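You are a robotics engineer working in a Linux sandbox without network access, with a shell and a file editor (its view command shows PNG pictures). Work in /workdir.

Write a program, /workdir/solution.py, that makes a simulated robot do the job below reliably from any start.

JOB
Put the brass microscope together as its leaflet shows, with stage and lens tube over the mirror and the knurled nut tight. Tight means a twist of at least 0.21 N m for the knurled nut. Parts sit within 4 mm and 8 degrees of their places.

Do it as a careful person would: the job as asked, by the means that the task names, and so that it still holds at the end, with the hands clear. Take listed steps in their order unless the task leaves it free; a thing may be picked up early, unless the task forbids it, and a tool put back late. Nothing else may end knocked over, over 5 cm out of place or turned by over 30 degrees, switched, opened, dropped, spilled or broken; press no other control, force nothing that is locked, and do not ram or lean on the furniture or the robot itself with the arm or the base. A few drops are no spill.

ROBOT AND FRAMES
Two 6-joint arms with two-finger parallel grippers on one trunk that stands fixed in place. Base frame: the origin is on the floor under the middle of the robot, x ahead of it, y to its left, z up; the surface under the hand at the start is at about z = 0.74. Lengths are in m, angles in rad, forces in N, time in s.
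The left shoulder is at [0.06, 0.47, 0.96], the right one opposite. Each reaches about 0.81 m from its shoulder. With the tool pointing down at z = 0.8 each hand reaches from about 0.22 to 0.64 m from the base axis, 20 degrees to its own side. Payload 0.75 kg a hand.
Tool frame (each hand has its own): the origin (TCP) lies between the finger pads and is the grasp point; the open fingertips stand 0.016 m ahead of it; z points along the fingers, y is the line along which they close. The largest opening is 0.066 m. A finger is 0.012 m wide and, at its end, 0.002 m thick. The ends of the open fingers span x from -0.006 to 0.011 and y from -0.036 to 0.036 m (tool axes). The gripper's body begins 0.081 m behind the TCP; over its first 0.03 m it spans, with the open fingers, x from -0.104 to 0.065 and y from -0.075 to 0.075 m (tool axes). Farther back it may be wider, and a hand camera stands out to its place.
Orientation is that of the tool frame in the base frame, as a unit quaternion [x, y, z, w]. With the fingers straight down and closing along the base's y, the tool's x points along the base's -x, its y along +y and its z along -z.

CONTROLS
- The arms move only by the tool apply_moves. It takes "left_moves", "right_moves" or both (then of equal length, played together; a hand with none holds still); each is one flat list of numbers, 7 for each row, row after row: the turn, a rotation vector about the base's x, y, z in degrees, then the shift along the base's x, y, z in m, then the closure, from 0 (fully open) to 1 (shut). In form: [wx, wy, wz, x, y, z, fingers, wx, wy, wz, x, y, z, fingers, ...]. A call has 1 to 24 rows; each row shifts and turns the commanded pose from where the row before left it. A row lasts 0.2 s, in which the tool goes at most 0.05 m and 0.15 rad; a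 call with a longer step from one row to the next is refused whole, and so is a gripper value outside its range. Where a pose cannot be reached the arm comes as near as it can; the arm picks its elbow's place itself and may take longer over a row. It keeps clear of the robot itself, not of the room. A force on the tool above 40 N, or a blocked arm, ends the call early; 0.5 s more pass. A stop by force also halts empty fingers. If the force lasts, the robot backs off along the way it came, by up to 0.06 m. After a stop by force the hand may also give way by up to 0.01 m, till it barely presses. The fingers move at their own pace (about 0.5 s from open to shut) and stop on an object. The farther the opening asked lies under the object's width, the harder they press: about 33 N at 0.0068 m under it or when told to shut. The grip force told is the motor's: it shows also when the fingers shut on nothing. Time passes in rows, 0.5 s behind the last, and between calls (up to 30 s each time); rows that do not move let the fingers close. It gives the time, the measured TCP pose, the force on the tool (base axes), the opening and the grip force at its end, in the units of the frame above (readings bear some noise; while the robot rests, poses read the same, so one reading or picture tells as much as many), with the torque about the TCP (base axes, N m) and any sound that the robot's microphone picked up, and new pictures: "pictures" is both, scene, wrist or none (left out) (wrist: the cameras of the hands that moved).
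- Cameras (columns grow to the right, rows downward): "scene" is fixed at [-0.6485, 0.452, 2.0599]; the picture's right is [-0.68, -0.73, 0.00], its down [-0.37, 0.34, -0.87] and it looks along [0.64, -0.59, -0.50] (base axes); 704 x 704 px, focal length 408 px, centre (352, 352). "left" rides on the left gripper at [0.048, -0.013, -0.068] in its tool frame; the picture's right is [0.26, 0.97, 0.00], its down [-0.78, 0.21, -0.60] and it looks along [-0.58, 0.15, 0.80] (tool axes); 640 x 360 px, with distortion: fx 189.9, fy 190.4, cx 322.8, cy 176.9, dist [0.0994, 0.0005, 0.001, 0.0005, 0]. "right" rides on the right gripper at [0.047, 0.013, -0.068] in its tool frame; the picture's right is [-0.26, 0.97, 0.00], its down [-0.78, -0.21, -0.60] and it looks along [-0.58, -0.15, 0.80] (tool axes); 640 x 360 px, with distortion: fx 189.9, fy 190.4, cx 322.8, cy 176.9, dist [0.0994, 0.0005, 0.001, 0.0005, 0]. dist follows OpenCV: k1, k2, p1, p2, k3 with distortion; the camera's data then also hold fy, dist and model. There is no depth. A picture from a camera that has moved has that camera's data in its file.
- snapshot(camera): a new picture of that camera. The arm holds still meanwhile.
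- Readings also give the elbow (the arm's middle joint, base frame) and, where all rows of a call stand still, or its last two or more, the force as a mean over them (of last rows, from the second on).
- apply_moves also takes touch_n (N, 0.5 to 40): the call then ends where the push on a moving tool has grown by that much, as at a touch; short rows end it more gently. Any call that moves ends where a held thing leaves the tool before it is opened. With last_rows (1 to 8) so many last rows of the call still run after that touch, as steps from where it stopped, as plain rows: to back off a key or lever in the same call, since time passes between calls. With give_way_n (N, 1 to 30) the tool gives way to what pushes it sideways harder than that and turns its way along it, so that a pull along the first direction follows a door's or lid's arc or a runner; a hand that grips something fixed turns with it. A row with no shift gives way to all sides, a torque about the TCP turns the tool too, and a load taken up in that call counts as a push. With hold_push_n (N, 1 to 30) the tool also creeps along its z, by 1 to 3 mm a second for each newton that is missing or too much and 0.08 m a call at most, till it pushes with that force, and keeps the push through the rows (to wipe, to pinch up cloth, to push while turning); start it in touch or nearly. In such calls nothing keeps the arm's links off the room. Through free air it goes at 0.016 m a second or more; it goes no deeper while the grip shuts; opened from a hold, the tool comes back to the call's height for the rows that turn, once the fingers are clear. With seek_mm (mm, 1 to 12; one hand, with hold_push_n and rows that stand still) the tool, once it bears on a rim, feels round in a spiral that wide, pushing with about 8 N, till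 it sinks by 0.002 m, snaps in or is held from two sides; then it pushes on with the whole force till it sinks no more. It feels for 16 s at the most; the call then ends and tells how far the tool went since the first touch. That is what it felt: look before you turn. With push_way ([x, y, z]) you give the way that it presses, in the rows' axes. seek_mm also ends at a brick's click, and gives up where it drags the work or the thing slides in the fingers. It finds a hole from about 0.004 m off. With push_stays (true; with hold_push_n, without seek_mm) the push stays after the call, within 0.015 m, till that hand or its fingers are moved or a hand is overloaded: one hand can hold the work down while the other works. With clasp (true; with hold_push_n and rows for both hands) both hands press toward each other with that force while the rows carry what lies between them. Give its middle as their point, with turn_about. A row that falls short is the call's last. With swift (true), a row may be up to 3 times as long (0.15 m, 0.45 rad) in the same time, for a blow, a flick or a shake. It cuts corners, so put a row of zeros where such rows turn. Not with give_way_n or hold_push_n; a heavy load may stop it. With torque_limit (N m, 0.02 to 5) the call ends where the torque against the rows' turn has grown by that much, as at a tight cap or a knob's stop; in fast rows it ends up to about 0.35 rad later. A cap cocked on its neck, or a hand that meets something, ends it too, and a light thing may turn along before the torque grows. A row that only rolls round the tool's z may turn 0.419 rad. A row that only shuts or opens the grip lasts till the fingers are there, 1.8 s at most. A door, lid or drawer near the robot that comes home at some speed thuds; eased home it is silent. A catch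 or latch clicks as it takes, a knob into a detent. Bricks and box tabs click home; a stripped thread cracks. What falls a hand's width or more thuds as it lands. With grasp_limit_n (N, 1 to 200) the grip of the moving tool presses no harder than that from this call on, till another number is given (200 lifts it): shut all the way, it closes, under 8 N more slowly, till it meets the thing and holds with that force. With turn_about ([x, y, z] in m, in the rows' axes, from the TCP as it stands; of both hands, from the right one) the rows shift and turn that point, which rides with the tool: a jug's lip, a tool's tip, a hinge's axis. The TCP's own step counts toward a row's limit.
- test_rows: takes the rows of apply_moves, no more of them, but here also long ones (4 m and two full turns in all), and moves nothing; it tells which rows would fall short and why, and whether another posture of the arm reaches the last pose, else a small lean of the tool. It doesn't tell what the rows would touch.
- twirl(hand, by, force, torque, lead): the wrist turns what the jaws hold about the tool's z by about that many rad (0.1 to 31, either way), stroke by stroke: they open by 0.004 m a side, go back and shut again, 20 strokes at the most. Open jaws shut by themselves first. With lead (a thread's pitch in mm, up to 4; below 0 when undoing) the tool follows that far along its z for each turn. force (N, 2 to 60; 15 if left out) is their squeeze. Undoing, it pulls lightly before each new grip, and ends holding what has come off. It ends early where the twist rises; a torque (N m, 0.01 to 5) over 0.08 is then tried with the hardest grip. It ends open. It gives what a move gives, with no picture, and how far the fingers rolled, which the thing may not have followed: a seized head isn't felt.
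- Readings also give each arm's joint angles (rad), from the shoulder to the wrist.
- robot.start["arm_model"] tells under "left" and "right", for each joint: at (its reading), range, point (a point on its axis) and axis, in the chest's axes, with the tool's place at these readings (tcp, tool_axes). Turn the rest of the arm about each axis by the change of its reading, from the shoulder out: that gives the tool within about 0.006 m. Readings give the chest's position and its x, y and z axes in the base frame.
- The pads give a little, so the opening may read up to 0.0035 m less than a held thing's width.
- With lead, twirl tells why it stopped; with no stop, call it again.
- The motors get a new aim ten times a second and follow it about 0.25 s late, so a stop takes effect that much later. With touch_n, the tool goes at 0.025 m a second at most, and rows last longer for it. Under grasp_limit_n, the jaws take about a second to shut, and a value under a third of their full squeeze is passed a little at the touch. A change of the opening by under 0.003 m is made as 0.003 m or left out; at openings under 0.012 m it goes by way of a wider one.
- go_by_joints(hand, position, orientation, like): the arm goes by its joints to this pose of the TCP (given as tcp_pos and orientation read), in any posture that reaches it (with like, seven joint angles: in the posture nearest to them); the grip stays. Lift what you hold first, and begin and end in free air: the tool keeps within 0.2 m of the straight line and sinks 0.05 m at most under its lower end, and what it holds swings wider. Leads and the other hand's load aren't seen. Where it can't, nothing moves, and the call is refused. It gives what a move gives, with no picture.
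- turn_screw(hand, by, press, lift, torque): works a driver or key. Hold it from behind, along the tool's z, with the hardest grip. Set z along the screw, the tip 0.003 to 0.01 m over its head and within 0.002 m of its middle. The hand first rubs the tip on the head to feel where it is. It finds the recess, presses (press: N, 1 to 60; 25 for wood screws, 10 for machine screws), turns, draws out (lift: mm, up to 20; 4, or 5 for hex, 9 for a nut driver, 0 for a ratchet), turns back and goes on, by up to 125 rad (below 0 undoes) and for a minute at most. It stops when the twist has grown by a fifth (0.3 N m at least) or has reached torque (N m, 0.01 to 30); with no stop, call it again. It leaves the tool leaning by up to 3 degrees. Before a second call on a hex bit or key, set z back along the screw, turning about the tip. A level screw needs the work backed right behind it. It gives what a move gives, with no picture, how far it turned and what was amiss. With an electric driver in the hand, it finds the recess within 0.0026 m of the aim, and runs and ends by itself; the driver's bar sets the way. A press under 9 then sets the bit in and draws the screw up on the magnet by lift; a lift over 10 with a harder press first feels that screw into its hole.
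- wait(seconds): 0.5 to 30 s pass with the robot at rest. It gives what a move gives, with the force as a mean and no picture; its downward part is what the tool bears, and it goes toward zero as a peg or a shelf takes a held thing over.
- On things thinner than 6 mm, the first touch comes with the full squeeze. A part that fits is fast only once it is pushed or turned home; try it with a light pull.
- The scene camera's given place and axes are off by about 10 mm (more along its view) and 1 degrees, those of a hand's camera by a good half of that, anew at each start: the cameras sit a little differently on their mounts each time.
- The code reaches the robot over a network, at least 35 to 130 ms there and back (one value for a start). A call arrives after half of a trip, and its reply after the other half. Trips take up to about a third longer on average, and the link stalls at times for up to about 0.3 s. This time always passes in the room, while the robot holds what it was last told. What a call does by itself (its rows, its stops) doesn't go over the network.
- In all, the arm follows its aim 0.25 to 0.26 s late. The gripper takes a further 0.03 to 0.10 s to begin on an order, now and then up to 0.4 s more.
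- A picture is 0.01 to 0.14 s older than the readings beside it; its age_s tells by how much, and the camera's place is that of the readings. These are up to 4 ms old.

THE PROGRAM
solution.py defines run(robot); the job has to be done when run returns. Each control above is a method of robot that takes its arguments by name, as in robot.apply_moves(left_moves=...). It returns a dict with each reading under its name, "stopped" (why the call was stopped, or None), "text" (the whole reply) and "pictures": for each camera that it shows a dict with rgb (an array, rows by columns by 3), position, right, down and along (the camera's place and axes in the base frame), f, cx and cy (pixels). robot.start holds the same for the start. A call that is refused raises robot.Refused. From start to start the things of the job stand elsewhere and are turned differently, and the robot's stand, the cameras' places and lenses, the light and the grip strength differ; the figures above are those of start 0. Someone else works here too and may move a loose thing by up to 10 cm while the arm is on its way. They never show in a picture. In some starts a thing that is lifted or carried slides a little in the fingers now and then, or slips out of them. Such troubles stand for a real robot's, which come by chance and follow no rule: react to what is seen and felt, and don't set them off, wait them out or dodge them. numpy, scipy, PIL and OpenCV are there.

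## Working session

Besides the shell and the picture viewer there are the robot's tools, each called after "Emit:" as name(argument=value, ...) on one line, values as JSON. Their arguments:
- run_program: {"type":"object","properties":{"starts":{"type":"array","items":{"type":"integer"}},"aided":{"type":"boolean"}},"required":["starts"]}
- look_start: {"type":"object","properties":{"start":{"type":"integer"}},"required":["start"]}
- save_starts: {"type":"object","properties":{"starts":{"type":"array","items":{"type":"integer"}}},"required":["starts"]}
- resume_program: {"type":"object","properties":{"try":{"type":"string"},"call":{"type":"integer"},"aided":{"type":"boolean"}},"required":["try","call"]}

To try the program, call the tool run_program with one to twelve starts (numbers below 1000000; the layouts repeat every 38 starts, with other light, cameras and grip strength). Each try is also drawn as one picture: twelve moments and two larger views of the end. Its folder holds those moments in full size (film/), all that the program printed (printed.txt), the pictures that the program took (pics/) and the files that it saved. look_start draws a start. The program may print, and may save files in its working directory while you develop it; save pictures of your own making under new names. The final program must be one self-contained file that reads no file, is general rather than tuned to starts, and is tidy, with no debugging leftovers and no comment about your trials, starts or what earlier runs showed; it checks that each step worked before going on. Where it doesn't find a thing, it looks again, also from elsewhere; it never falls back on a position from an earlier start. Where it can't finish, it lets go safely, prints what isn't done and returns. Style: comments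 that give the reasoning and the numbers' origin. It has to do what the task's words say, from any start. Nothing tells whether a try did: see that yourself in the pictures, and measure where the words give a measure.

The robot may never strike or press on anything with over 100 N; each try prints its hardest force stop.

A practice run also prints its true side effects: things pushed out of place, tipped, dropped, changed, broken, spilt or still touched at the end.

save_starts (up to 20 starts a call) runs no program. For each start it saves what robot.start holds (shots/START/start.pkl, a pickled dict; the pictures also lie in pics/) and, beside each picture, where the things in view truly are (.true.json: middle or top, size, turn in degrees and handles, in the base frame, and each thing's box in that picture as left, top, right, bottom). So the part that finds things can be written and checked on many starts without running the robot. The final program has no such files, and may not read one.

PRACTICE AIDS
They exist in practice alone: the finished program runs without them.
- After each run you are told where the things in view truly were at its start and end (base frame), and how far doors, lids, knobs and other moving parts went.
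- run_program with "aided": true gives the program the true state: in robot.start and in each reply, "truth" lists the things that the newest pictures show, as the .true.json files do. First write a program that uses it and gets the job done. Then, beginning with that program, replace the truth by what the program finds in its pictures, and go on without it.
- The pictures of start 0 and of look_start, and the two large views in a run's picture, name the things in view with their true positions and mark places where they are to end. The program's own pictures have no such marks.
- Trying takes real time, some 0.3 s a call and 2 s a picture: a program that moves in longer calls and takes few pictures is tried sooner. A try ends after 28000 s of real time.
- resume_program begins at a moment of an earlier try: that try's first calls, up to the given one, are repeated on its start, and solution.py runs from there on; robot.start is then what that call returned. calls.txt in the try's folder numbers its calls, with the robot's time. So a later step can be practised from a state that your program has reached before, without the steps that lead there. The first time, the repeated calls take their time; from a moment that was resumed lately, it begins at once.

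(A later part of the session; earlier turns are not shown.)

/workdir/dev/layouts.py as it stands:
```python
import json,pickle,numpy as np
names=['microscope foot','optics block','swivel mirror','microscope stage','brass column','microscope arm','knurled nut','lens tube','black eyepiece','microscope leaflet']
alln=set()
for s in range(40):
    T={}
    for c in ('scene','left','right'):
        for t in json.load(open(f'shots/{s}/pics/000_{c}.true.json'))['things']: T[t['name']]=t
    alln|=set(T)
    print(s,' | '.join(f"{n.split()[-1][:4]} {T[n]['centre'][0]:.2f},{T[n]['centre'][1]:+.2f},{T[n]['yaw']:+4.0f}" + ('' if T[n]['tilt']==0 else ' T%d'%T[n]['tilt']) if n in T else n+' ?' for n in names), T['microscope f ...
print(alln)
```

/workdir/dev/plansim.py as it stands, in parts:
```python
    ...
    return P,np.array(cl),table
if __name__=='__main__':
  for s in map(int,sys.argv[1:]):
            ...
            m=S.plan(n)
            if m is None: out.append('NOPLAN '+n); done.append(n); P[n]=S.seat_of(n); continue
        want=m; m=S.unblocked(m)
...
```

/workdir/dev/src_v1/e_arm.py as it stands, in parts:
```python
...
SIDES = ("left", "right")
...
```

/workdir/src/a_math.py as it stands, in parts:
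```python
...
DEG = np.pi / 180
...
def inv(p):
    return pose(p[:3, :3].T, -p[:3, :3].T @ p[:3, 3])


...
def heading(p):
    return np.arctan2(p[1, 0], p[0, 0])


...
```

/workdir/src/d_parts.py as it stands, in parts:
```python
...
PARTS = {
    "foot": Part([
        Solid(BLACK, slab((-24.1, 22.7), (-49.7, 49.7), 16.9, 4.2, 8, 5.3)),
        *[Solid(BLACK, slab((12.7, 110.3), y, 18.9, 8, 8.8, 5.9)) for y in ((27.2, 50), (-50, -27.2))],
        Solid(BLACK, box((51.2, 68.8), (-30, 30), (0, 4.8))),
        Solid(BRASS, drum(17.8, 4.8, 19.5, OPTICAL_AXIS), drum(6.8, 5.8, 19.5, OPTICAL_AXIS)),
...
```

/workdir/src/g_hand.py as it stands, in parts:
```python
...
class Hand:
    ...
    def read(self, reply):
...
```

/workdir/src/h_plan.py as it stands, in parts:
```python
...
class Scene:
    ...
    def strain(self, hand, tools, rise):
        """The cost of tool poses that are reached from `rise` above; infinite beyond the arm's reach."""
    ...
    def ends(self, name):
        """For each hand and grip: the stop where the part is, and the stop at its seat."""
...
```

```bash
cd /workdir; cat dev/rec.py dev/e9.py dev/env2.py dev/over.py; python3 dev/layouts.py
```

```text
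# ---- development only
import pickle, time
TN={'foot':'microscope foot','stage':'microscope stage','column':'brass column','arm':'microscope arm','nut':'knurled nut','tube':'lens tube','eyepiece':'black eyepiece','mirror':'swivel mirror','block':'optics block'}
np.set_printoptions(precision=2,suppress=True,linewidth=200)
U=np.array([57.3,57.3,57.3,1e3,1e3,1e3])
class Rec:
    def __init__(s,robot):
        s.robot=robot; s.start=robot.start; s.Refused=robot.Refused; s.log=[('start',{},robot.start,'')]; s.tag=''; s.T={}; s.note(robot.start); s.fits=[]; s.last=robot.start
    def note(s,r): s.T.update({t['name']:t for t in r.get('truth',[])})
    def __getattr__(s,name):
        def f(**kw):
            r=getattr(s.robot,name)(**kw); s.log.append((name,kw,r,s.tag)); s.note(r); s.last=r
            if r.get('stopped') or any('reach' in k for k in r): print('   STOP',len(s.log)-1,name,r.get('stopped'),[r[k] for k in r if 'reach' in k])
            return r
        return f
    def save(s):
        pickle.dump(s.log,open('log.pkl','wb')); pickle.dump(s.fits,open('fits.pkl','wb'))
def true_pose(name,t):
    off={'foot':43.1,'stage':39.6,'arm':32.1}.get(name,0)*MM
    c=np.array(t['centre']); c[2]=0.74 if name!='mirror' and abs(t['foot_top_z'][0]-0.74)<0.0015 else t['foot_top_z'][0]
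    return pose(rot(z=(t['yaw']-90)*DEG),c)@shift(-off)
def aim(lean,az,roll=0): return rot(z=az)@rot(y=lean)@rot(x=np.pi)@rot(z=roll)
def grasp(hold,az,lean): return pose(aim(lean,az),hold.pinch)@shift(-PAD_MIDDLE,0,-hold.ahead)
def extra(r): return {k:v for k,v in r.items() if not k.startswith(('left','right','chest','truth','text','pict'))}
def look(rig,hand,names=None,say=True):
    v=rig.picture(hand); out={}; R=rig.robot
    for n in names or rig.belief.things():
        f=rig.fit(v,n)
        if f.count>0: R.fits.append((len(R.log)-1,v.side,n,f.outline.pixels,f.hits,f.score)); out[n]=f
        if f.score>0.45 and f.count>25: rig.take_in(v,n,f)
    if say: print('  look',len(R.log)-1,' '.join(f'{n}:{f.score:.2f}/{f.count}/{f.surprise:.0f}' for n,f in out.items()))
    return out
def transit(hand,goal,z=0.97):
    up=lambda p:raised(p,max(0,z-p[2,3]))
    a=hand.place; pts=[*hand.joints_for(straight(a,up(a))[1:]),*hand.joints_for(straight(up(goal),goal))]
    return hand.follow(np.array(pts),rest=3)
def survey(rig,F):
    for side,hand in rig.hands.items():
        s=1 if side=='left' else -1
        toward=np.arctan2(*(hand.arm.shoulder-F)[1::-1])
        for lean,az,roll,dist in ((10,0,0,.28),(25,-25,50,.27),(25,25,-50,.27),(15,30,70,.25),(15,-30,-70,.25),(30,0,0,.3)):
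            R=aim(lean*DEG,toward+az*DEG,roll*DEG); look_=R@np.array([-0.3,0.15*s,0.94])
            T=pose(R,F-look_*dist-R@mount(side)[:3,3]); T[2,3]=max(T[2,3],0.95)
            while hand.arm.room(hand.arm.joints(T))<0.02 and norm(T[:2,3]-hand.arm.shoulder[:2])>0.35: T[:2,3]+=0.01*np.array([np.cos(toward),np.sin(toward)])
            hand.follow(hand.joints_for(T),rest=3)
            look(rig,hand,say=False)
        park(hand)
def park(hand):
    transit(hand,pose(aim(0,np.pi),(0.28,0.42 if hand.side=='left' else -0.42,1.02)))
def report(rig,n):
    R=rig.robot; t=R.T[TN[n]]
    print('   belief',n,rig.belief.place(n)[:3,3]*1000,'vs truth',change_from(true_pose(n,t),rig.belief.place(n))*U,'tilt',t.get('tilt'),t['foot_top_z'],t['centre'],t['yaw'])
def hits(B,T,gap,skip):
    pts=np.vstack([apply(inv(T)@B.place(n),PARTS[n].points) for n in B.things() if n!=skip])
    return min([s.hull.distance(pts).min()-0.004 for s in PALM]+[s.hull.distance(pts).min()-0.001 for s in fingers(round(gap/MM))]+[apply(T,s.hull.points)[:,2].min()-TABLE-0.005 for s in PALM])<0
def plan(rig,side,n,seat=None,free=False,maxlean=50):
    part=PARTS[n]; B=rig.belief; hand=rig.hands[side]; arm=ARMS[side]; C=[]
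    here=B.place(n); travel=part.travel if seat is None else 0; seat=B.place('foot')@part.seat if seat is None else seat; hold=part.holds[0]
    yaws=np.arange(24)*15*DEG if part.is_round or free else np.zeros(1)
    for az in hold.sides:
        for lean in np.arange(-maxlean,maxlean+1,5)*DEG:
            G=grasp(hold,az,lean); q=hand.joints_for(np.array([raised(here@G,h) for h in (0,0.06)])); r1=arm.room(q).min()
            if r1<0: continue
            S=seat@about(2,yaws)@G; q2=hand.joints_for(np.array([S,raised(S,travel+0.02)])); r=np.minimum(r1,arm.room(q2).min(0))
            cost=abs(lean)+0.1*abs(q[0,5])+0.1*abs(q2[0,:,5])+3*np.maximum(0,0.3-r)+(0.2 if lean<0 else 0)+(0.5*abs(wrap(yaws)) if free else 0)
            C+=[(c,az,lean,y,rr) for c,y,rr in zip(cost,yaws,r) if rr>0]
    for c,az,lean,y,r in sorted(C)[:3000]:
        G=grasp(hold,az,lean)
        if not hits(B,here@G,hold.width+0.016,n) and not hits(B,seat@about(2,y)@G,hold.width+0.008,n):
            print('plan',n,side,'yaw az lean',np.array([y,az,lean])/DEG,'room',r); return c,G,y
def pick(rig,hand,n,G,force=30,lift=True):
    B=rig.belief; part=PARTS[n]; R=rig.robot; R.tag='pick '+n; hold=part.holds[0]
    hand.closure=1-min(hold.width+0.02,FULL_GAP)/FULL_GAP
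    for k in range(3):
        transit(hand,raised(B.place(n)@G,0.05 if n!='foot' else 0.1)); f=look(rig,hand).get(n); report(rig,n)
        if norm(true_pose(n,R.T[TN[n]])[:3,3]-B.place(n)[:3,3])<0.006: break
        R.wait(seconds=6); look(rig,hand); stand(B,n,true_pose(n,R.T[TN[n]]))
    hand.steer(raised(B.place(n)@G,0.015),2.5*MM); look(rig,hand)
    ok=hand.steer(B.place(n)@G); print('  at grasp',ok,difference(B.place(n)@G,hand.place)*U,hand.force)
    hand.set_gap(0,grasp_limit_n=force); hand.play([],rest=3)
    print('  gap',hand.gap,R.last[hand.side+'_gripper_force'])
    B.hang(n,hand.side); hand.holds=n
    B.loosen(n,spread(np.array([2,2,0 if part.is_round else 2])*DEG,1.2*MM))
    look(rig,hand,[n]); print('  in hand',change_from(inv(G),B.local[n])*U)
    if not lift: return
    hand.steer(raised(hand.place,0.04),tries=0)
    B.loosen(n,spread(np.array([2,2,0 if part.is_round else 1])*DEG,0.5*MM)); look(rig,hand); print('  in hand',change_from(inv(G),B.local[n])*U); report(rig,n)
def insert(rig,hand,n,yaw):
    B=rig.belief; part=PARTS[n]; R=rig.robot; R.tag='insert '+n
    seat=lambda:B.place('foot')@part.seat@pose(rot(z=yaw))
    goal=lambda h:raised(seat(),h)@inv(B.local[n])
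    off=lambda:change_from(seat(),B.place(n))*U
    if transit(hand,goal(part.travel+0.025),z=0.95)['stopped']: raise RuntimeError('stop')
    B.loosen(n,spread(np.array([1,1,0 if part.is_round else .5])*DEG,0.5*MM)); look(rig,hand); print('  off',off())
    hand.steer(goal(part.travel+0.008),2*MM,point=B.local[n][:3,3]); look(rig,hand); print('  off',off(),'sd',np.sqrt(np.diag(B.doubt('foot',n)))*U)
    ok=hand.steer(goal(part.travel+0.004),0.8*MM,point=B.local[n][:3,3],tries=12); print('  settled',ok,len(R.log),off())
    for k in range(4):
        before=difference(hand.reading,hand.command)*U
        r=hand.play([],rest=2,hold_push_n=6,seek_mm=3,push_way=[0,0,-1]); print('  SEEK',len(R.log)-1,extra(r),off(),hand.force,'lead was',before); hand.command=hand.reading
        look(rig,hand); print('  off',off()); report(rig,n); report(rig,'foot')
        if off()[5]<(2 if n!='nut' else 15): break
def release(rig,hand,n):
    B=rig.belief; part=PARTS[n]; R=rig.robot
    hand.set_gap(part.holds[0].width+0.016); B.hang(n,'foot'); hand.holds=None; B.loosen(n,spread(np.array([1,1,0 if part.is_round else 1])*DEG,1*MM))
    hand.steer(raised(hand.place,max(0.05,0.92-hand.place[2,3])),stride=0.02,tries=0); look(rig,hand); print('  rests',change_from(part.seat,B.local[n])*U); report(rig,n); report(rig,'foot')
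def put(rig,hand,n,T):
    B=rig.belief; R=rig.robot; R.tag='put '+n
    transit(hand,raised(T,0.03)@inv(B.local[n]),z=0.93); look(rig,hand); hand.steer(raised(T,-0.002)@inv(B.local[n]),tries=3)
    hand.set_gap(PARTS[n].holds[0].width+0.016); B.hang(n,None); hand.holds=None; B.loosen(n,spread(1*DEG,1.5*MM))
    hand.steer(raised(hand.place,0.06),stride=0.02,tries=0); look(rig,hand); report(rig,n)
def stand(B,n,T):
    B.add(n,None,T,spread(np.array([.1,.1,0 if PARTS[n].is_round else 3])*DEG,np.array([4,4,0.3])*MM) if n!='mirror' else spread(3*DEG,np.array([4,4,2])*MM))
def drag(rig,hand,W):
    B=rig.belief; R=rig.robot; n='foot'; hold=PARTS[n].holds[0]; C=[]
    for az in hold.sides:
        for lean in np.arange(0,46,5)*DEG:
            G=grasp(hold,az,lean); q=hand.joints_for(np.array([B.place(n)@G,raised(B.place(n)@G,0.1),W@G]))
            if hand.arm.room(q).min()>0.1 and not hits(B,B.place(n)@G,0.03,n): C.append((lean+0.1*abs(q[0,5]),az,lean))
    c,az,lean=min(C); G=grasp(hold,az,lean); print('drag',az/DEG,lean/DEG)
    pick(rig,hand,n,G,lift=False); R.tag='drag'
    way=straight(hand.place,W@inv(B.local[n]),0.015,5*DEG)
    for k,(a,b) in enumerate(zip(way,[*way[1:],way[-1]])):
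        hand.step(a,b); print('   ',difference(b,hand.place)*U,difference(hand.reading,hand.command)*U,hand.force,R.last[hand.side+'_ft_torque'])
        if k%3==2: B.loosen(n,spread(2*DEG,1*MM)); look(rig,hand); print('  in hand',change_from(inv(G),B.local[n])*U); report(rig,n)
    hand.command=hand.reading; hand.set_gap(0.034); B.hang(n,None); hand.holds=None; B.loosen(n,spread(2*DEG,2*MM))
    hand.steer(raised(hand.place,0.1),stride=0.02,tries=0); look(rig,hand); report(rig,n); print('  vs goal',difference(W,B.place(n))*U)
def run(robot):
    R=Rec(robot)
    try: work(R)
    finally: R.save()
def work(R):
    rig=Rig(R); B=rig.belief; H=rig.hands
    for h in rig.hands.values(): park(h)
    R.snapshot(camera='scene')
    for h in SIDES: R.snapshot(camera=h)
    for n in PARTS:
        if TN[n] in R.T: stand(B,n,true_pose(n,R.T[TN[n]]))
    R.tag='survey'; survey(rig,apply(B.place('foot'),(0.04,0,0.02)))
    if B.place('foot')[0,3]>0.5: drag(rig,H['left'],pose(rot(z=-145*DEG),(0.455,0.10,TABLE)))
    for n in ORDER:
        ml=0 if n=='nut' else 50
        P=[(p,s) for s in SIDES for p in [plan(rig,s,n,free=n=='mirror',maxlean=ml)] if p]
        if not P:
            for spot in ((0.30,-0.04),(0.27,0.0),(0.33,0.02)):
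                T=pose(B.place(n)[:3,:3],(*spot,TABLE)); p=plan(rig,'right',n,seat=T,free=True)
                if p: break
            else: print('no plan',n); continue
            park(H['left']); pick(rig,H['right'],n,p[1]); put(rig,H['right'],n,T@about(2,p[2]))
            P=[(p,s) for s in SIDES for p in [plan(rig,s,n,maxlean=ml)] if p]
            if not P: print('no plan 2',n); continue
        (c,G,yaw),side=min(P,key=lambda x:x[0][0])
        hand=rig.hands[side]
        for o in rig.hands.values():
            if o is not hand: park(o)
        pick(rig,hand,n,G); insert(rig,hand,n,yaw)
        if n=='nut':
            R.tag='twirl'
            for k in range(4):
                r=rig.call('twirl',hand=side,by=10,force=15,torque=0.3,lead=1.5); print('  TWIRL',len(R.log)-1,extra(r),hand.place[:3,3]*1000); hand.command=hand.reading
                hand.closure=1-hand.gap/FULL_GAP; rig.picture(hand); print('   ',R.T[TN['nut']],R.T[TN['foot']])
        release(rig,hand,n)
    for h in rig.hands.values(): park(h)
import glob,pickle,json,sys,time,copy
for _f in sorted(glob.glob('/workdir/src/[a-z]_*.py'))+['/workdir/dev/rec.py']: exec(compile(open(_f).read(),_f,'exec'))
def load(run): return pickle.load(open(glob.glob(f'/workdir/runs/{run}*/log.pkl')[0],'rb'))
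def shot(s): return pickle.load(open(f'/workdir/shots/{s}/start.pkl','rb'))
def tile(ims,cols,out):
    h=max(i.shape[0] for i in ims); w=max(i.shape[1] for i in ims); rows=(len(ims)+cols-1)//cols
    M=np.zeros((rows*h,cols*w,3),np.uint8)
    for k,i in enumerate(ims): M[k//cols*h:k//cols*h+i.shape[0],k%cols*w:k%cols*w+i.shape[1]]=i
    cv2.imwrite(out,M)
def measured(r,h):
    t=ARMS[h].tool(np.delete(r[h+'_joint angles'],2)); t[:3,3]=r[h+'_tcp_pos']; return t
def commands(L,h):
    """yields (i, entry, list of commanded joint rows, measured joints)"""
    C=measured(L[0][2],h)
    for i,e in enumerate(L):
        if h+'_tcp_pos' not in e[2]: continue
        rows=[]
        for row in np.reshape(e[1].get(h+'_moves',[]),(-1,7)):
            C=pose(rot(*row[:3]*DEG)@C[:3,:3],C[:3,3]+row[3:6]); rows.append(ARMS[h].joints(C))
        M=measured(e[2],h)
        yield i,e,rows,ARMS[h].joints(M)
        if e[2].get('stopped'): C=M
# usage: over.py run out cols scale x0 y0 x1 y1 calls...   (fitted outline points: green hit, red miss)
exec(open('/workdir/dev/env2.py').read())
run,out,cols,scale=sys.argv[1],sys.argv[2],int(sys.argv[3]),float(sys.argv[4]); x0,y0,x1,y1=map(int,sys.argv[5:9])
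L=load(run); F=pickle.load(open(glob.glob(f'/workdir/runs/{run}*/fits.pkl')[0],'rb')); ims=[]
for a in sys.argv[9:]:
    raw=a.endswith('r'); i=int(a.rstrip('r'))
    for side,p in L[i][2]['pictures'].items():
        im=cv2.resize(p['rgb'][y0:y1,x0:x1,::-1],None,fx=scale,fy=scale,interpolation=cv2.INTER_CUBIC if scale>=1 else cv2.INTER_AREA)
        for n,s,name,px,hit,score in F:
            if n==i and s==side and not raw:
                for (u,v),h in zip(px,hit): cv2.circle(im,(int((u-x0+.5)*scale),int((v-y0+.5)*scale)),1 if scale>1.5 else 0,(0,255,0) if h>0.4 else (0,0,255),-1)
        cv2.putText(im,f'{i} {side} {L[i][3]}',(3,14),0,0.5,(0,255,255),1); ims.append(im)
tile(ims,cols,out)
0 foot 0.51,+0.14, -90 | bloc 0.56,-0.03, -99 | mirr 0.51,-0.02, -84 | stag 0.40,+0.30, -45 | colu 0.40,+0.19,+155 | arm 0.36,+0.10,  -6 | nut 0.46,-0.11, -24 | tube 0.62,+0.06,  -2 | eyep 0.35,-0.14,+139 | leaf 0.81,+0.10, -84 [0.74, 0.888]
1 foot 0.46,+0.09, -90 | bloc 0.52,-0.11,-111 | mirr 0.47,-0.09, -96 | stag 0.32,+0.23, +80 | colu 0.28,-0.15,  -2 | arm 0.51,+0.23, -90 | nut 0.33,-0.01,+139 | tube 0.26,+0.12,+111 | eyep 0.31,-0.22,-130 | microscope leaflet ? [0.74, 0.888]
2 foot 0.41,+0.09, -90 | bloc 0.48,-0.12, -72 | mirr 0.43,-0.14, -57 | stag 0.35,+0.30,+134 | colu 0.40,+0.20,-122 | arm 0.48,+0.27,-146 | nut 0.26,+0.09, -38 | tube 0.32,-0.16, +64 | eyep 0.50,-0.01, -49 | leaf 0.71,+0.05, -97 [0.74, 0.888]
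3 foot 0.41,+0.14, -90 | bloc 0.41,-0.07, -71 | mirr 0.36,-0.08, -56 | stag 0.44,+0.29,+122 | colu 0.29,+0.14, +97 | arm 0.55,+0.17,+162 | knurled nut ? | tube 0.28,-0.08,-109 | eyep 0.28,+0.03,  -7 | leaf 0.73,+0.03, -97 [0.74, 0.888]
4 foot 0.51,-0.01, -90 | bloc 0.40,-0.18, -92 | mirr 0.34,-0.18, -77 | stag 0.46,+0.13, +24 | colu 0.68,-0.22, -25 | arm 0.37,-0.07,+123 | nut 0.33,+0.14, -53 | tube 0.52,-0.19, -65 | eyep 0.40,-0.26,+153 | microscope leaflet ? [0.74, 0.888]
5 foot 0.46,-0.01, -90 | bloc 0.48,-0.24, -86 | mirr 0.43,-0.24, -71 | stag 0.34,+0.17,+147 | colu 0.45,-0.16, -60 | arm 0.50,+0.15,+174 | nut 0.34,-0.36,-118 | tube 0.34,+0.04,-149 | black eyepiece ? | leaf 0.76,+0.04, -87 [0.74, 0.888]
6 foot 0.46,+0.09, -90 | bloc 0.53,-0.12, -93 | mirr 0.47,-0.12, -78 | stag 0.34,+0.28,-130 | colu 0.58,+0.10, -20 | arm 0.54,+0.22, -44 | nut 0.27,+0.13, -52 | tube 0.35,+0.13, -62 | eyep 0.46,+0.18,+142 | microscope leaflet ? [0.74, 0.888]
7 foot 0.41,-0.01, -90 | bloc 0.52,-0.20, -96 | mirr 0.46,-0.19, -81 | stag 0.56,-0.01,-104 | colu 0.29,-0.02, -28 | arm 0.56,+0.12, -64 | nut 0.37,-0.24,  -6 | tube 0.27,-0.30, +28 | eyep 0.29,-0.08, -22 | microscope leaflet ? [0.74, 0.888]
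8 foot 0.46,+0.09, -90 | bloc 0.46,-0.02, -91 | mirr 0.41,-0.02, -76 | stag 0.30,+0.16,+135 | colu 0.27,-0.21, -62 | arm 0.59,+0.26, +62 | nut 0.39,-0.13, -95 | tube 0.59,-0.12,  +8 | eyep 0.62,-0.03,-117 | leaf 0.78,+0.07, -95 [0.74, 0.888]
9 foot 0.51,+0.14, -90 | bloc 0.39,-0.01,-116 | mirr 0.34,+0.02,-101 | stag 0.47,+0.34,-142 | colu 0.35,+0.24,-155 | arm 0.64,+0.23,-106 | nut 0.32,-0.15, +75 | tube 0.54,+0.01, +31 | eyep 0.48,+0.22,  +6 | microscope leaflet ? [0.74, 0.888]
10 foot 0.56,+0.04, -90 | bloc 0.54,-0.12, -93 | mirr 0.48,-0.12, -78 | stag 0.42,+0.21,  -1 | colu 0.45,+0.02, -86 | arm 0.55,+0.19, +15 | nut 0.45,-0.05,+171 | tube 0.64,-0.24,-117 | eyep 0.37,+0.12,-119 | microscope leaflet ? [0.74, 0.888]
11 foot 0.46,+0.14, -90 | bloc 0.40,-0.02, -79 | mirr 0.35,-0.03, -64 | stag 0.52,+0.25,-100 | colu 0.28,+0.20,-127 | arm 0.58,-0.04, +40 | nut 0.26,+0.02,-137 | tube 0.28,-0.17,+175 | eyep 0.35,-0.09, +70 | microscope leaflet ? [0.74, 0.888]
12 foot 0.46,+0.18, -90 | bloc 0.51,+0.00, -80 | mirr 0.46,-0.01, -65 | stag 0.31,+0.34, +22 | colu 0.61,+0.20,-100 | arm 0.56,+0.29, +60 | nut 0.33,-0.09, +69 | tube 0.36,+0.10,  +8 | eyep 0.43,+0.09,-135 | leaf 0.79,+0.12, -89 [0.74, 0.888]
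13 foot 0.46,-0.01, -90 | bloc 0.40,-0.16, -82 | mirr 0.34,-0.17, -67 | stag 0.32,+0.14, +88 | colu 0.36,-0.07, +80 | arm 0.59,+0.02,-109 | nut 0.29,+0.01,-128 | tube 0.60,-0.10,+121 | eyep 0.30,-0.25,+153 | microscope leaflet ? [0.74, 0.888]
14 foot 0.51,+0.09, -90 | bloc 0.48,-0.07, -93 | mirr 0.42,-0.07, -78 | stag 0.47,+0.23,+166 | colu 0.36,+0.26, -79 | arm 0.61,+0.30,-153 | nut 0.52,-0.21,-166 | tube 0.58,-0.08, -69 | eyep 0.33,-0.16,  +2 | microscope leaflet ? [0.74, 0.888]
15 foot 0.46,+0.04, -90 | bloc 0.41,-0.12,-115 | mirr 0.36,-0.10,-100 | stag 0.32,+0.13, -97 | colu 0.49,+0.13, +74 | arm 0.35,+0.26,+139 | nut 0.31,+0.04, -70 | tube 0.59,-0.07,-131 | eyep 0.47,-0.23,+170 | leaf 0.74,+0.03, -88 [0.74, 0.888]
16 foot 0.46,+0.04, -90 | bloc 0.50,-0.11, -66 | mirr 0.45,-0.13, -51 | stag 0.31,+0.13,-122 | colu 0.36,-0.20,-149 | arm 0.46,+0.21, -13 | nut 0.36,-0.10, +96 | tube 0.60,+0.04, -14 | black eyepiece ? | leaf 0.75,+0.11, -89 [0.74, 0.888]
17 foot 0.46,+0.14, -90 | bloc 0.47,-0.06, -96 | mirr 0.41,-0.05, -81 | stag 0.33,+0.29, -43 | colu 0.57,+0.11, -80 | arm 0.58,+0.27, +13 | nut 0.35,-0.20,-107 | tube 0.31,-0.01, -47 | eyep 0.57,+0.02, +15 | leaf 0.73,+0.10, -88 [0.74, 0.888]
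18 foot 0.46,+0.09, -90 | bloc 0.58,-0.10, -88 | mirr 0.52,-0.11, -73 | stag 0.43,+0.28, +11 | colu 0.58,+0.09, -92 | arm 0.58,+0.25,-178 | nut 0.34,+0.12,-125 | tube 0.30,-0.16, +78 | eyep 0.56,+0.16, -59 | microscope leaflet ? [0.74, 0.888]
19 foot 0.46,+0.18, -90 | bloc 0.55,+0.02, -83 | mirr 0.50,+0.01, -68 | stag 0.44,+0.37,-169 | colu 0.34,-0.12,-177 | arm 0.60,+0.36,-140 | nut 0.57,-0.13, -51 | tube 0.32,+0.06,-177 | eyep 0.33,-0.04,  -7 | microscope leaflet ? [0.74, 0.888]
20 foot 0.51,+0.04, -90 | bloc 0.46,-0.12, -95 | mirr 0.41,-0.11, -80 | stag 0.44,+0.21,-118 | colu 0.32,-0.14, +41 | arm 0.61,+0.14,+122 | nut 0.36,-0.04,+162 | tube 0.37,-0.27,+141 | eyep 0.65,-0.08,+172 | microscope leaflet ? [0.74, 0.888]
21 foot 0.46,-0.01, -90 | bloc 0.45,-0.18, -90 | mirr 0.39,-0.18, -75 | stag 0.30,+0.14, -32 | colu 0.30,-0.05,+117 | arm 0.37,-0.11, +90 | nut 0.35,-0.03,+164 | tube 0.57,-0.19,+173 | eyep 0.57,+0.05,+160 | leaf 0.78,-0.14, -97 [0.74, 0.888]
22 foot 0.46,+0.09, -90 | bloc 0.56,-0.09, -81 | mirr 0.51,-0.10, -66 | stag 0.43,+0.30,-159 | colu 0.42,-0.06, -68 | arm 0.38,+0.19,+111 | nut 0.56,-0.00,-157 | tube 0.28,-0.04, -89 | eyep 0.38,-0.18, +75 | microscope leaflet ? [0.74, 0.888]
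23 foot 0.46,+0.04, -90 | bloc 0.48,-0.08, -94 | mirr 0.42,-0.08, -79 | stag 0.37,+0.16,-108 | colu 0.32,+0.03,+110 | arm 0.53,+0.21, +38 | nut 0.30,-0.17, -42 | tube 0.59,-0.21, +24 | eyep 0.52,+0.11,+180 | microscope leaflet ? [0.74, 0.888]
24 foot 0.51,+0.04, -90 | bloc 0.48,-0.10,-105 | mirr 0.42,-0.08, -90 | stag 0.41,+0.20,-111 | colu 0.31,+0.20,+127 | arm 0.53,+0.22, +40 | nut 0.36,-0.20, +98 | tube 0.35,-0.02, +52 | eyep 0.37,-0.28, -97 | microscope leaflet ? [0.74, 0.888]
25 foot 0.46,-0.01, -90 | bloc 0.45,-0.21, -53 | mirr 0.40,-0.25, -38 | stag 0.39,+0.19, -29 | colu 0.34,-0.11, +85 | arm 0.54,+0.17,-178 | nut 0.35,+0.05, +92 | tube 0.60,-0.10,-119 | eyep 0.29,+0.05,-180 | microscope leaflet ? [0.74, 0.888]
26 foot 0.51,+0.14, -90 | bloc 0.56,-0.09,-112 | mirr 0.51,-0.06, -97 | stag 0.46,+0.31, -96 | colu 0.31,-0.16,  -1 | arm 0.65,+0.29, -41 | nut 0.37,+0.13,+102 | tube 0.64,+0.07,-122 | eyep 0.38,-0.06,-118 | microscope leaflet ? [0.74, 0.888]
27 foot 0.41,-0.01, -90 | bloc 0.36,-0.20, -71 | mirr 0.31,-0.22, -56 | stag 0.30,+0.17, +53 | colu 0.27,+0.04, -66 | arm 0.55,+0.17, +57 | nut 0.49,-0.18,+158 | tube 0.28,-0.11, +10 | eyep 0.50,+0.07,  +0 | leaf 0.71,-0.01, -89 [0.74, 0.888]
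28 foot 0.51,+0.09, -90 | bloc 0.44,-0.11, -91 | mirr 0.38,-0.11, -76 | stag 0.37,+0.20, -34 | colu 0.63,+0.12, +96 | arm 0.50,+0.24, -23 | nut 0.30,-0.02,+121 | tube 0.40,-0.02,-128 | eyep 0.64,-0.09,+126 | microscope leaflet ? [0.74, 0.888]
29 foot 0.46,+0.09, -90 | bloc 0.54,-0.09, -92 | mirr 0.48,-0.09, -77 | stag 0.37,+0.28,+155 | colu 0.63,-0.17,-153 | arm 0.53,+0.30, -89 | nut 0.31,+0.02,-177 | tube 0.33,-0.09, +59 | eyep 0.42,-0.20, +46 | microscope leaflet ? [0.74, 0.888]
30 foot 0.46,+0.18, -90 | bloc 0.53,+0.01, -91 | mirr 0.48,+0.01, -76 | stag 0.31,+0.28,  +3 | colu 0.28,+0.04, +76 | arm 0.48,+0.31, +57 | nut 0.60,-0.07,-160 | tube 0.60,+0.29, -73 | eyep 0.55,+0.06, -88 | leaf 0.75,+0.22, -88 [0.74, 0.888]
31 foot 0.46,+0.04, -90 | bloc 0.48,-0.18, -86 | mirr 0.42,-0.19, -71 | stag 0.44,+0.18,-157 | colu 0.27,-0.19, +12 | arm 0.60,+0.18, -66 | nut 0.36,-0.05,  +3 | lens tube ? | eyep 0.43,-0.08, +32 | microscope leaflet ? [0.74, 0.888]
32 foot 0.56,+0.04, -90 | bloc 0.50,-0.10, -71 | mirr 0.45,-0.12, -56 | stag 0.70,+0.20,-143 | colu 0.43,-0.23,+118 | arm 0.56,+0.16, -22 | nut 0.46,+0.16,-120 | tube 0.41,+0.00, +69 | eyep 0.67,-0.10, -66 | microscope leaflet ? [0.74, 0.888]
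33 foot 0.46,+0.04, -90 | bloc 0.56,-0.15, -94 | mirr 0.50,-0.15, -79 | stag 0.31,+0.01,-168 | colu 0.36,+0.10,+154 | arm 0.50,+0.16,-124 | nut 0.49,-0.06,  +5 | tube 0.33,-0.26, +50 | eyep 0.56,-0.08,+145 | microscope leaflet ? [0.74, 0.888]
34 foot 0.46,+0.14, -90 | bloc 0.46,-0.08, -88 | mirr 0.40,-0.08, -73 | stag 0.46,+0.32,-174 | colu 0.40,+0.00,+139 | arm 0.31,+0.08, +27 | nut 0.33,+0.20, -30 | tube 0.29,-0.08,+110 | eyep 0.60,+0.03,  +6 | leaf 0.74,+0.13, -93 [0.74, 0.888]
35 foot 0.51,+0.14, -90 | bloc 0.59,-0.05, -70 | mirr 0.54,-0.07, -55 | stag 0.39,+0.33, +66 | colu 0.39,+0.19, -33 | arm 0.64,+0.24,-151 | nut 0.46,-0.12,+155 | tube 0.33,+0.13,+141 | eyep 0.38,+0.07,  -3 | microscope leaflet ? [0.74, 0.888]
36 foot 0.41,+0.25, -45 | bloc 0.49,+0.12, -37 | mirr 0.46,+0.08, -22 | stag 0.30,+0.12,-131 | colu 0.57,+0.22,+152 | arm 0.31,+0.45,+103 | nut 0.38,-0.01, +22 | tube 0.46,-0.07, -72 | eyep 0.54,-0.03, +36 | leaf 0.66,+0.41, -45 [0.74, 0.888]
37 foot 0.51,+0.09, -90 | bloc 0.63,-0.11,-115 | mirr 0.58,-0.08,-100 | stag 0.40,+0.30, -60 | colu 0.35,-0.18,+143 | arm 0.66,+0.16,-115 | nut 0.36,-0.06,+121 | tube 0.34,+0.04,-138 | eyep 0.54,+0.21, +35 | microscope leaflet ? [0.74, 0.888]
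38 foot 0.51,+0.14, -90 | bloc 0.56,-0.03, -99 | mirr 0.51,-0.02, -84 | stag 0.40,+0.30, -45 | colu 0.40,+0.19,+155 | arm 0.36,+0.10,  -6 | nut 0.46,-0.11, -24 | tube 0.62,+0.06,  -2 | eyep 0.35,-0.14,+139 | microscope leaflet ? [0.74, 0.888]
39 foot 0.46,+0.09, -90 | bloc 0.52,-0.11,-111 | mirr 0.47,-0.09, -96 | stag 0.32,+0.23, +80 | colu 0.28,-0.15,  -2 | arm 0.51,+0.23, -89 | nut 0.33,-0.01,+139 | tube 0.26,+0.12,+111 | eyep 0.31,-0.22,-130 | microscope leaflet ? [0.74, 0.888]
{'blue plug', 'lens tube', 'optics block', 'microscope leaflet', 'swivel mirror', 'brass column', 'microscope stage', 'telegraph set', 'knurled nut', 'green plug', 'red plug', 'microscope foot', 'microscope arm', 'black eyepiece', 'yellow plug'}
```

```bash
cd /workdir; export OMP_NUM_THREADS=1 OPENBLAS_NUM_THREADS=1; (python3 dev/plansim.py $(seq 0 18) > /tmp/p1.txt 2>&1 &) ; python3 dev/plansim.py $(seq 19 37) > /tmp/p2.txt 2>&1; sleep 15; cat /tmp/p1.txt /tmp/p2.txt
```

```text
0 2s L:foot>table/15(-6,-0,45) R:mirror/35 L:stage/5 L:column/5 L:arm/0 R:nut>table/10 L:nut/0 L:tube/35 L:eyepiece/30
1 3s L:foot>table/15(-6,-0,30) R:mirror/25 L:stage/5 L:column/25 L:arm/5 R:nut>table/10^ L:nut/0 L:tube/5 R:eyepiece/25
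2 3s L:foot>table/5(-2,-0,30) R:mirror>block/0 R:mirror/25 L:stage/5^ L:column/0 L:arm/0 L:nut/0 R:tube/25 R:eyepiece/25
3 10s R:mirror>block/15^ L:mirror/25 L:stage/0 L:column/0 NOPLAN arm L:tube/10 L:eyepiece/0
4 15s R:arm>table/0 R:foot>table/40(-12,-6,0) R:mirror/25 L:stage>table/0 R:stage/0 R:column/30 R:arm/0 L:nut>table/0 R:nut/0 R:tube/0 R:eyepiece/0
5 10s R:foot>table/30(-8,-6,0) R:mirror/50^ L:stage>table/15 R:stage/15 R:column/0 L:arm>table/0 R:arm/0 R:nut/0 R:tube/10
6 3s L:foot>table/15(-4,2,45) R:mirror/25 L:stage/10 L:column/25 L:arm/5 L:nut>table/15 L:nut/0 L:tube/10 L:eyepiece/20^
7 3s R:foot>table/20(-2,-6,0) R:mirror/25 NOPLAN stage R:column/5 L:arm>table/30^ R:arm/0 R:nut/0 R:tube/0 R:eyepiece/15^
8 2s L:foot>table/15(-2,4,15) L:mirror/25 L:stage/0 L:column/45 L:arm/0 R:nut>table/5 L:nut/0 R:tube/45 R:eyepiece/45^
9 2s L:foot>table/15(-8,-2,0) L:mirror/25 L:stage/0 L:column/5 L:arm/25 R:nut>table/0 L:nut/0 L:tube/35 L:eyepiece/0
10 3s L:column>table/20 L:foot>table/50(-16,6,45) R:mirror/25 L:stage/0 L:column/15 L:arm/10 R:nut>table/10 L:nut>table/30 L:nut/0 R:tube/30 L:eyepiece/35^
11 2s L:mirror/25 L:stage/10 L:column/5 NOPLAN arm L:nut/0 L:tube/30 L:eyepiece/25
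12 3s L:foot>table/0(-0,2,0) R:mirror>table/20 L:mirror/25 L:stage/10^ L:column/20 L:arm/0 R:nut>table/5 L:nut/0 L:tube/0 L:eyepiece/0
13 3s R:foot>table/30(-10,6,15) R:mirror/40 L:stage/5 R:column/20 NOPLAN arm NOPLAN nut R:tube/30 R:eyepiece/15
14 5s L:foot>table/25(-14,-2,30) R:mirror/25 L:stage/0 L:column/0 L:arm/15 R:nut>table/25 L:nut/0 R:tube/25 R:eyepiece/20
15 5s L:foot>table/25(-6,4,30) R:mirror/25 L:stage/35 L:column/20^ L:arm/5 L:nut>table/15^ L:nut/0 R:tube/30 R:eyepiece/25
16 2s L:foot>table/25(-14,-2,0) R:mirror/25 L:stage/10^ R:column/10 L:arm/5 R:nut>table/25 L:nut/0 L:tube/35
17 17s L:foot>table/5(-4,-2,30) R:mirror>block/0 L:mirror/25 L:stage/0 L:column/15 L:arm/5 R:nut>table/20 L:nut/0 L:tube/5 NOPLAN eyepiece
18 2s L:foot>table/15(-4,2,45) R:mirror/25 L:stage/5 L:column/25^ L:arm/10 L:nut/0 R:tube/35 L:eyepiece/15
19 12s L:foot>table/0(-2,-4,30) R:mirror>table/25 L:mirror/25 L:stage/0 L:column/20 L:arm/20^ NOPLAN nut L:tube/0 L:eyepiece/10
20 8s L:foot>table/35(-12,4,15) R:mirror/25 L:stage/0 R:column/35 NOPLAN arm R:nut>table/10^ L:nut/0 R:tube/25 NOPLAN eyepiece
21 4s R:foot>table/35(-6,10,45) R:mirror/25 L:stage/0 L:column/15 R:arm/30 R:nut>table/20^ L:nut/0 R:tube/25 L:eyepiece/30
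22 2s L:foot>table/15(-6,-0,30) R:mirror/25 L:stage/0 R:column/35 L:arm/0 NOPLAN nut L:tube/5 R:eyepiece/25
23 3s L:foot>table/25(-8,2,15) R:mirror/25 L:stage/5^ L:column/10 L:arm/5^ R:nut>table/0 L:nut/0 R:tube/20 L:eyepiece/15
24 24s L:foot>table/35(-10,6,0) R:mirror>table/10 L:mirror/25 L:stage/0 L:column/0 L:arm/0 R:nut>table/40 L:nut/0 L:tube/5 R:eyepiece/35
25 3s R:foot>table/30(-6,-6,-30) R:mirror/45 L:stage>table/0 R:stage/20 R:column/5 L:arm/35^ L:nut>table/5 R:nut/0 R:tube/30 R:eyepiece/10
26 2s L:foot>table/15(-10,-4,45) R:mirror/25 L:stage/5 R:column/40 NOPLAN arm L:nut>table/15^ L:nut/0 L:tube/40 L:eyepiece/25
27 6s L:foot>table/25(-4,8,15) R:mirror/45^ L:stage/5 L:column/0 L:arm/10 R:nut>table/0 L:nut/0 L:tube/20 L:eyepiece/35
28 4s L:foot>table/25(-12,-0,15) R:mirror/25 L:stage/0 L:column/30 L:arm/0 L:nut/0 L:tube/15 R:eyepiece/35
29 3s L:foot>table/15(-6,-0,30) R:mirror/25 L:stage/0 R:column/35 L:arm/5 L:nut>table/10^ L:nut/0 L:tube/20 R:eyepiece/25
30 2s L:mirror/25 L:stage/5^ L:column/0 L:arm/0 R:nut>table/30 L:nut/0 L:tube/5 L:eyepiece/15
31 2s L:foot>table/25(-10,2,15) R:mirror/25 L:stage/0 R:column/25 L:arm/30 R:nut>table/10^ L:nut/0 R:eyepiece/20
32 4s L:tube>table/10 L:foot>table/50(-16,4,45) R:mirror/25 NOPLAN stage R:column/35 L:arm/5 L:nut>table/30^ L:nut/0 L:tube/10 R:eyepiece/40
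33 2s L:foot>table/25(-4,6,45) R:mirror/25 L:stage/5 L:column/5 NOPLAN arm R:nut>table/20 L:nut/0 R:tube/30 R:eyepiece/30
34 19s L:foot>table/5(-2,-0,30) R:mirror>table/10 L:mirror/25 L:stage/0 L:column/15 L:arm/0 L:nut/0 L:tube/15 NOPLAN eyepiece
35 4s L:foot>table/15(-4,4,0) R:mirror>table/25 L:mirror/25 L:stage/10 L:column/25 L:arm/30 R:nut>table/10 L:nut/0 L:tube/0 L:eyepiece/0
36 3s L:mirror>block/5 L:mirror/25 L:stage/0 L:column/15 L:arm/15^ L:nut/0 L:tube/30 L:eyepiece/35
37 13s L:foot>table/25(-6,8,45) R:mirror>table/30 L:mirror/25 L:stage/0 L:column/45 NOPLAN arm R:nut>table/15 L:nut/0 L:tube/5 L:eyepiece/35
```

View /workdir/start0/pics/000_scene.png

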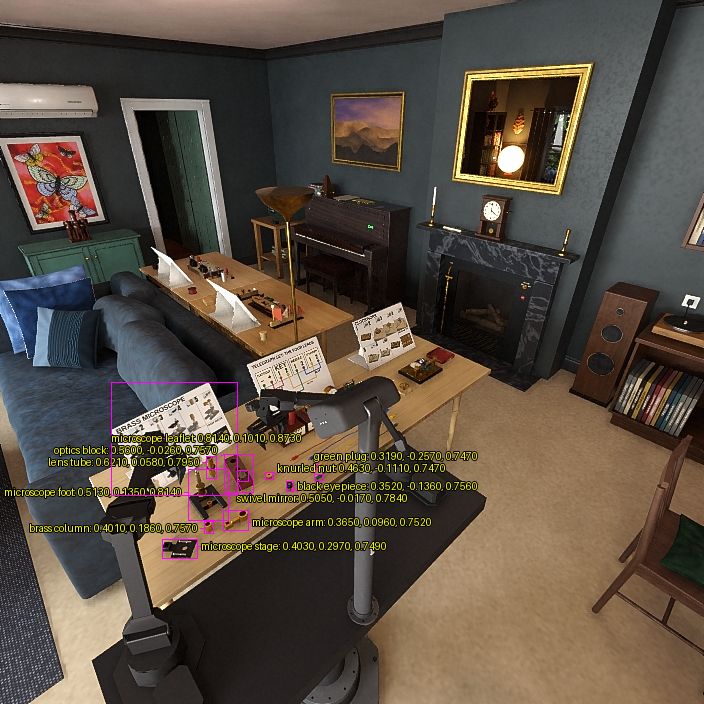

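```bash
cd /workdir; export OMP_NUM_THREADS=1 OPENBLAS_NUM_THREADS=1; cat > /tmp/dbg.py <<'EOF'
src=open('/workdir/dev/plansim.py').read()
src=src.replace("if m is None: out.append('NOPLAN '+n);","if m is None: why(S,n); out.append('NOPLAN '+n);").replace("if __name__","""def why(S,n):
    E=S.ends(n)
    print('  ',n,'at',S.places[n][:2,3],'in foot',(inv(S.places['foot'])@S.places[n])[:2,3]*1000,'foot',S.places['foot'][:2,3],heading(S.places['foot'])/DEG)
    for side in SIDES:
        e=[x for x in E if x[0].side==side]; h=S.hands[side]
        reach=sum(np.isfinite(S.strain(h,(S.places[n]@TURNS if PARTS[n].round else S.places[n][None])@x[1],HOVER)).any() for x in e)
        print('    ',side,'grips',len(e),'reach',reach,'take',sum(x[2].cost<np.inf for x in e),'seat',sum(x[3].cost<np.inf for x in e))
if __name__""")
exec(src)
EOF
(python3 /tmp/dbg.py 3 7 11 13 17 19 > /tmp/p1.txt 2>&1 &) ; python3 /tmp/dbg.py 20 22 26 32 33 34 37 > /tmp/p2.txt 2>&1; sleep 5; cat /tmp/p1.txt /tmp/p2.txt | cut -c1-170
```

```text
   arm at [0.54 0.14] in foot [-86.98  -3.47] foot [0.46 0.14] -180.0
     left grips 92 reach 17 take 0 seat 31
     right grips 92 reach 0 take 0 seat 0
3 10s R:mirror>block/15^ L:mirror/25 L:stage/0 L:column/0 NOPLAN arm L:tube/10 L:eyepiece/0
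   stage at [ 0.6  -0.01] in foot [-162.32  -60.42] foot [ 0.44 -0.08] -180.0
     left grips 66 reach 0 take 0 seat 15
     right grips 66 reach 0 take 0 seat 19
7 3s R:foot>table/20(-2,-6,0) R:mirror/25 NOPLAN stage R:column/5 L:arm>table/30^ R:arm/0 R:nut/0 R:tube/0 R:eyepiece/15^
   arm at [ 0.56 -0.02] in foot [-55.27 150.41] foot [0.51 0.14] -180.0
     left grips 92 reach 2 take 0 seat 25
     right grips 92 reach 0 take 0 seat 0
11 2s L:mirror/25 L:stage/10 L:column/5 NOPLAN arm L:nut/0 L:tube/30 L:eyepiece/25
   arm at [0.62 0.01] in foot [-200.86   93.63] foot [0.41 0.04] -165.0
     left grips 92 reach 0 take 0 seat 30
     right grips 92 reach 0 take 0 seat 16
   nut at [0.29 0.01] in foot [115.41   5.31] foot [0.41 0.04] -165.0
     left grips 55 reach 26 take 0 seat 1
     right grips 55 reach 26 take 0 seat 0
13 3s R:foot>table/30(-10,6,15) R:mirror/40 L:stage/5 R:column/20 NOPLAN arm NOPLAN nut R:tube/30 R:eyepiece/15
   eyepiece at [0.57 0.02] in foot [-37.02 135.69] foot [0.47 0.11] -150.0
     left grips 55 reach 16 take 0 seat 45
     right grips 55 reach 13 take 0 seat 34
17 17s L:foot>table/5(-4,-2,30) R:mirror>block/0 L:mirror/25 L:stage/0 L:column/15 L:arm/5 R:nut>table/20 L:nut/0 L:tube/5 NOPLAN eyepiece
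   nut at [ 0.57 -0.13] in foot [ 65.21 278.74] foot [0.49 0.14] -150.0
     left grips 55 reach 0 take 0 seat 1
     right grips 55 reach 23 take 0 seat 0
19 12s L:foot>table/0(-2,-4,30) R:mirror>table/25 L:mirror/25 L:stage/0 L:column/20 L:arm/20^ NOPLAN nut L:tube/0 L:eyepiece/10
   arm at [0.58 0.13] in foot [-151.01  -12.32] foot [0.44 0.07] -165.0
     left grips 92 reach 0 take 0 seat 29
     right grips 92 reach 0 take 0 seat 10
   eyepiece at [ 0.65 -0.08] in foot [-165.53  204.82] foot [0.44 0.07] -165.0
     left grips 55 reach 0 take 0 seat 45
     right grips 55 reach 12 take 0 seat 38
20 8s L:foot>table/35(-12,4,15) R:mirror/25 L:stage/0 R:column/35 NOPLAN arm R:nut>table/10^ L:nut/0 R:tube/25 NOPLAN eyepiece
   nut at [ 0.56 -0.  ] in foot [-58.97 135.66] foot [0.45 0.08] -150.0
     left grips 55 reach 13 take 0 seat 1
     right grips 55 reach 13 take 0 seat 0
22 2s L:foot>table/15(-6,-0,30) R:mirror/25 L:stage/0 R:column/35 L:arm/0 NOPLAN nut L:tube/5 R:eyepiece/25
   arm at [0.67 0.32] in foot [-307.72   -3.72] foot [0.46 0.09] -135.0
     left grips 92 reach 0 take 0 seat 51
     right grips 92 reach 0 take 0 seat 6
26 3s L:foot>table/15(-10,-4,45) R:mirror/25 L:stage/5 R:column/40 NOPLAN arm L:nut>table/15^ L:nut/0 L:tube/40 L:eyepiece/25
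   stage at [0.73 0.17] in foot [-263.12  133.9 ] foot [0.45 0.07] -135.0
     left grips 66 reach 0 take 0 seat 7
     right grips 66 reach 0 take 0 seat 0
32 4s L:tube>table/10 L:foot>table/50(-16,4,45) R:mirror/25 NOPLAN stage R:column/35 L:arm/5 L:nut>table/30^ L:nut/0 L:tube/10 R:eyepiece/40
   arm at [0.53 0.14] in foot [-73.23  10.93] foot [0.47 0.09] -135.0
     left grips 92 reach 6 take 0 seat 46
     right grips 92 reach 0 take 0 seat 6
33 3s L:foot>table/25(-4,6,45) R:mirror/25 L:stage/5 L:column/5 NOPLAN arm R:nut>table/20 L:nut/0 R:tube/30 R:eyepiece/30
   eyepiece at [0.6  0.03] in foot [-49.6  149.88] foot [0.49 0.13] -150.0
     left grips 55 reach 13 take 0 seat 45
     right grips 55 reach 0 take 0 seat 30
34 19s L:foot>table/5(-2,-0,30) R:mirror>table/10 L:mirror/25 L:stage/0 L:column/15 L:arm/0 L:nut/0 L:tube/15 NOPLAN eyepiece
   arm at [0.69 0.15] in foot [-122.63  148.89] foot [0.5  0.16] -135.0
     left grips 92 reach 0 take 0 seat 48
     right grips 92 reach 0 take 0 seat 0
37 13s L:foot>table/25(-6,8,45) R:mirror>table/30 L:mirror/25 L:stage/0 L:column/45 NOPLAN arm R:nut>table/15 L:nut/0 L:tube/5 L:eyepiece/35
```

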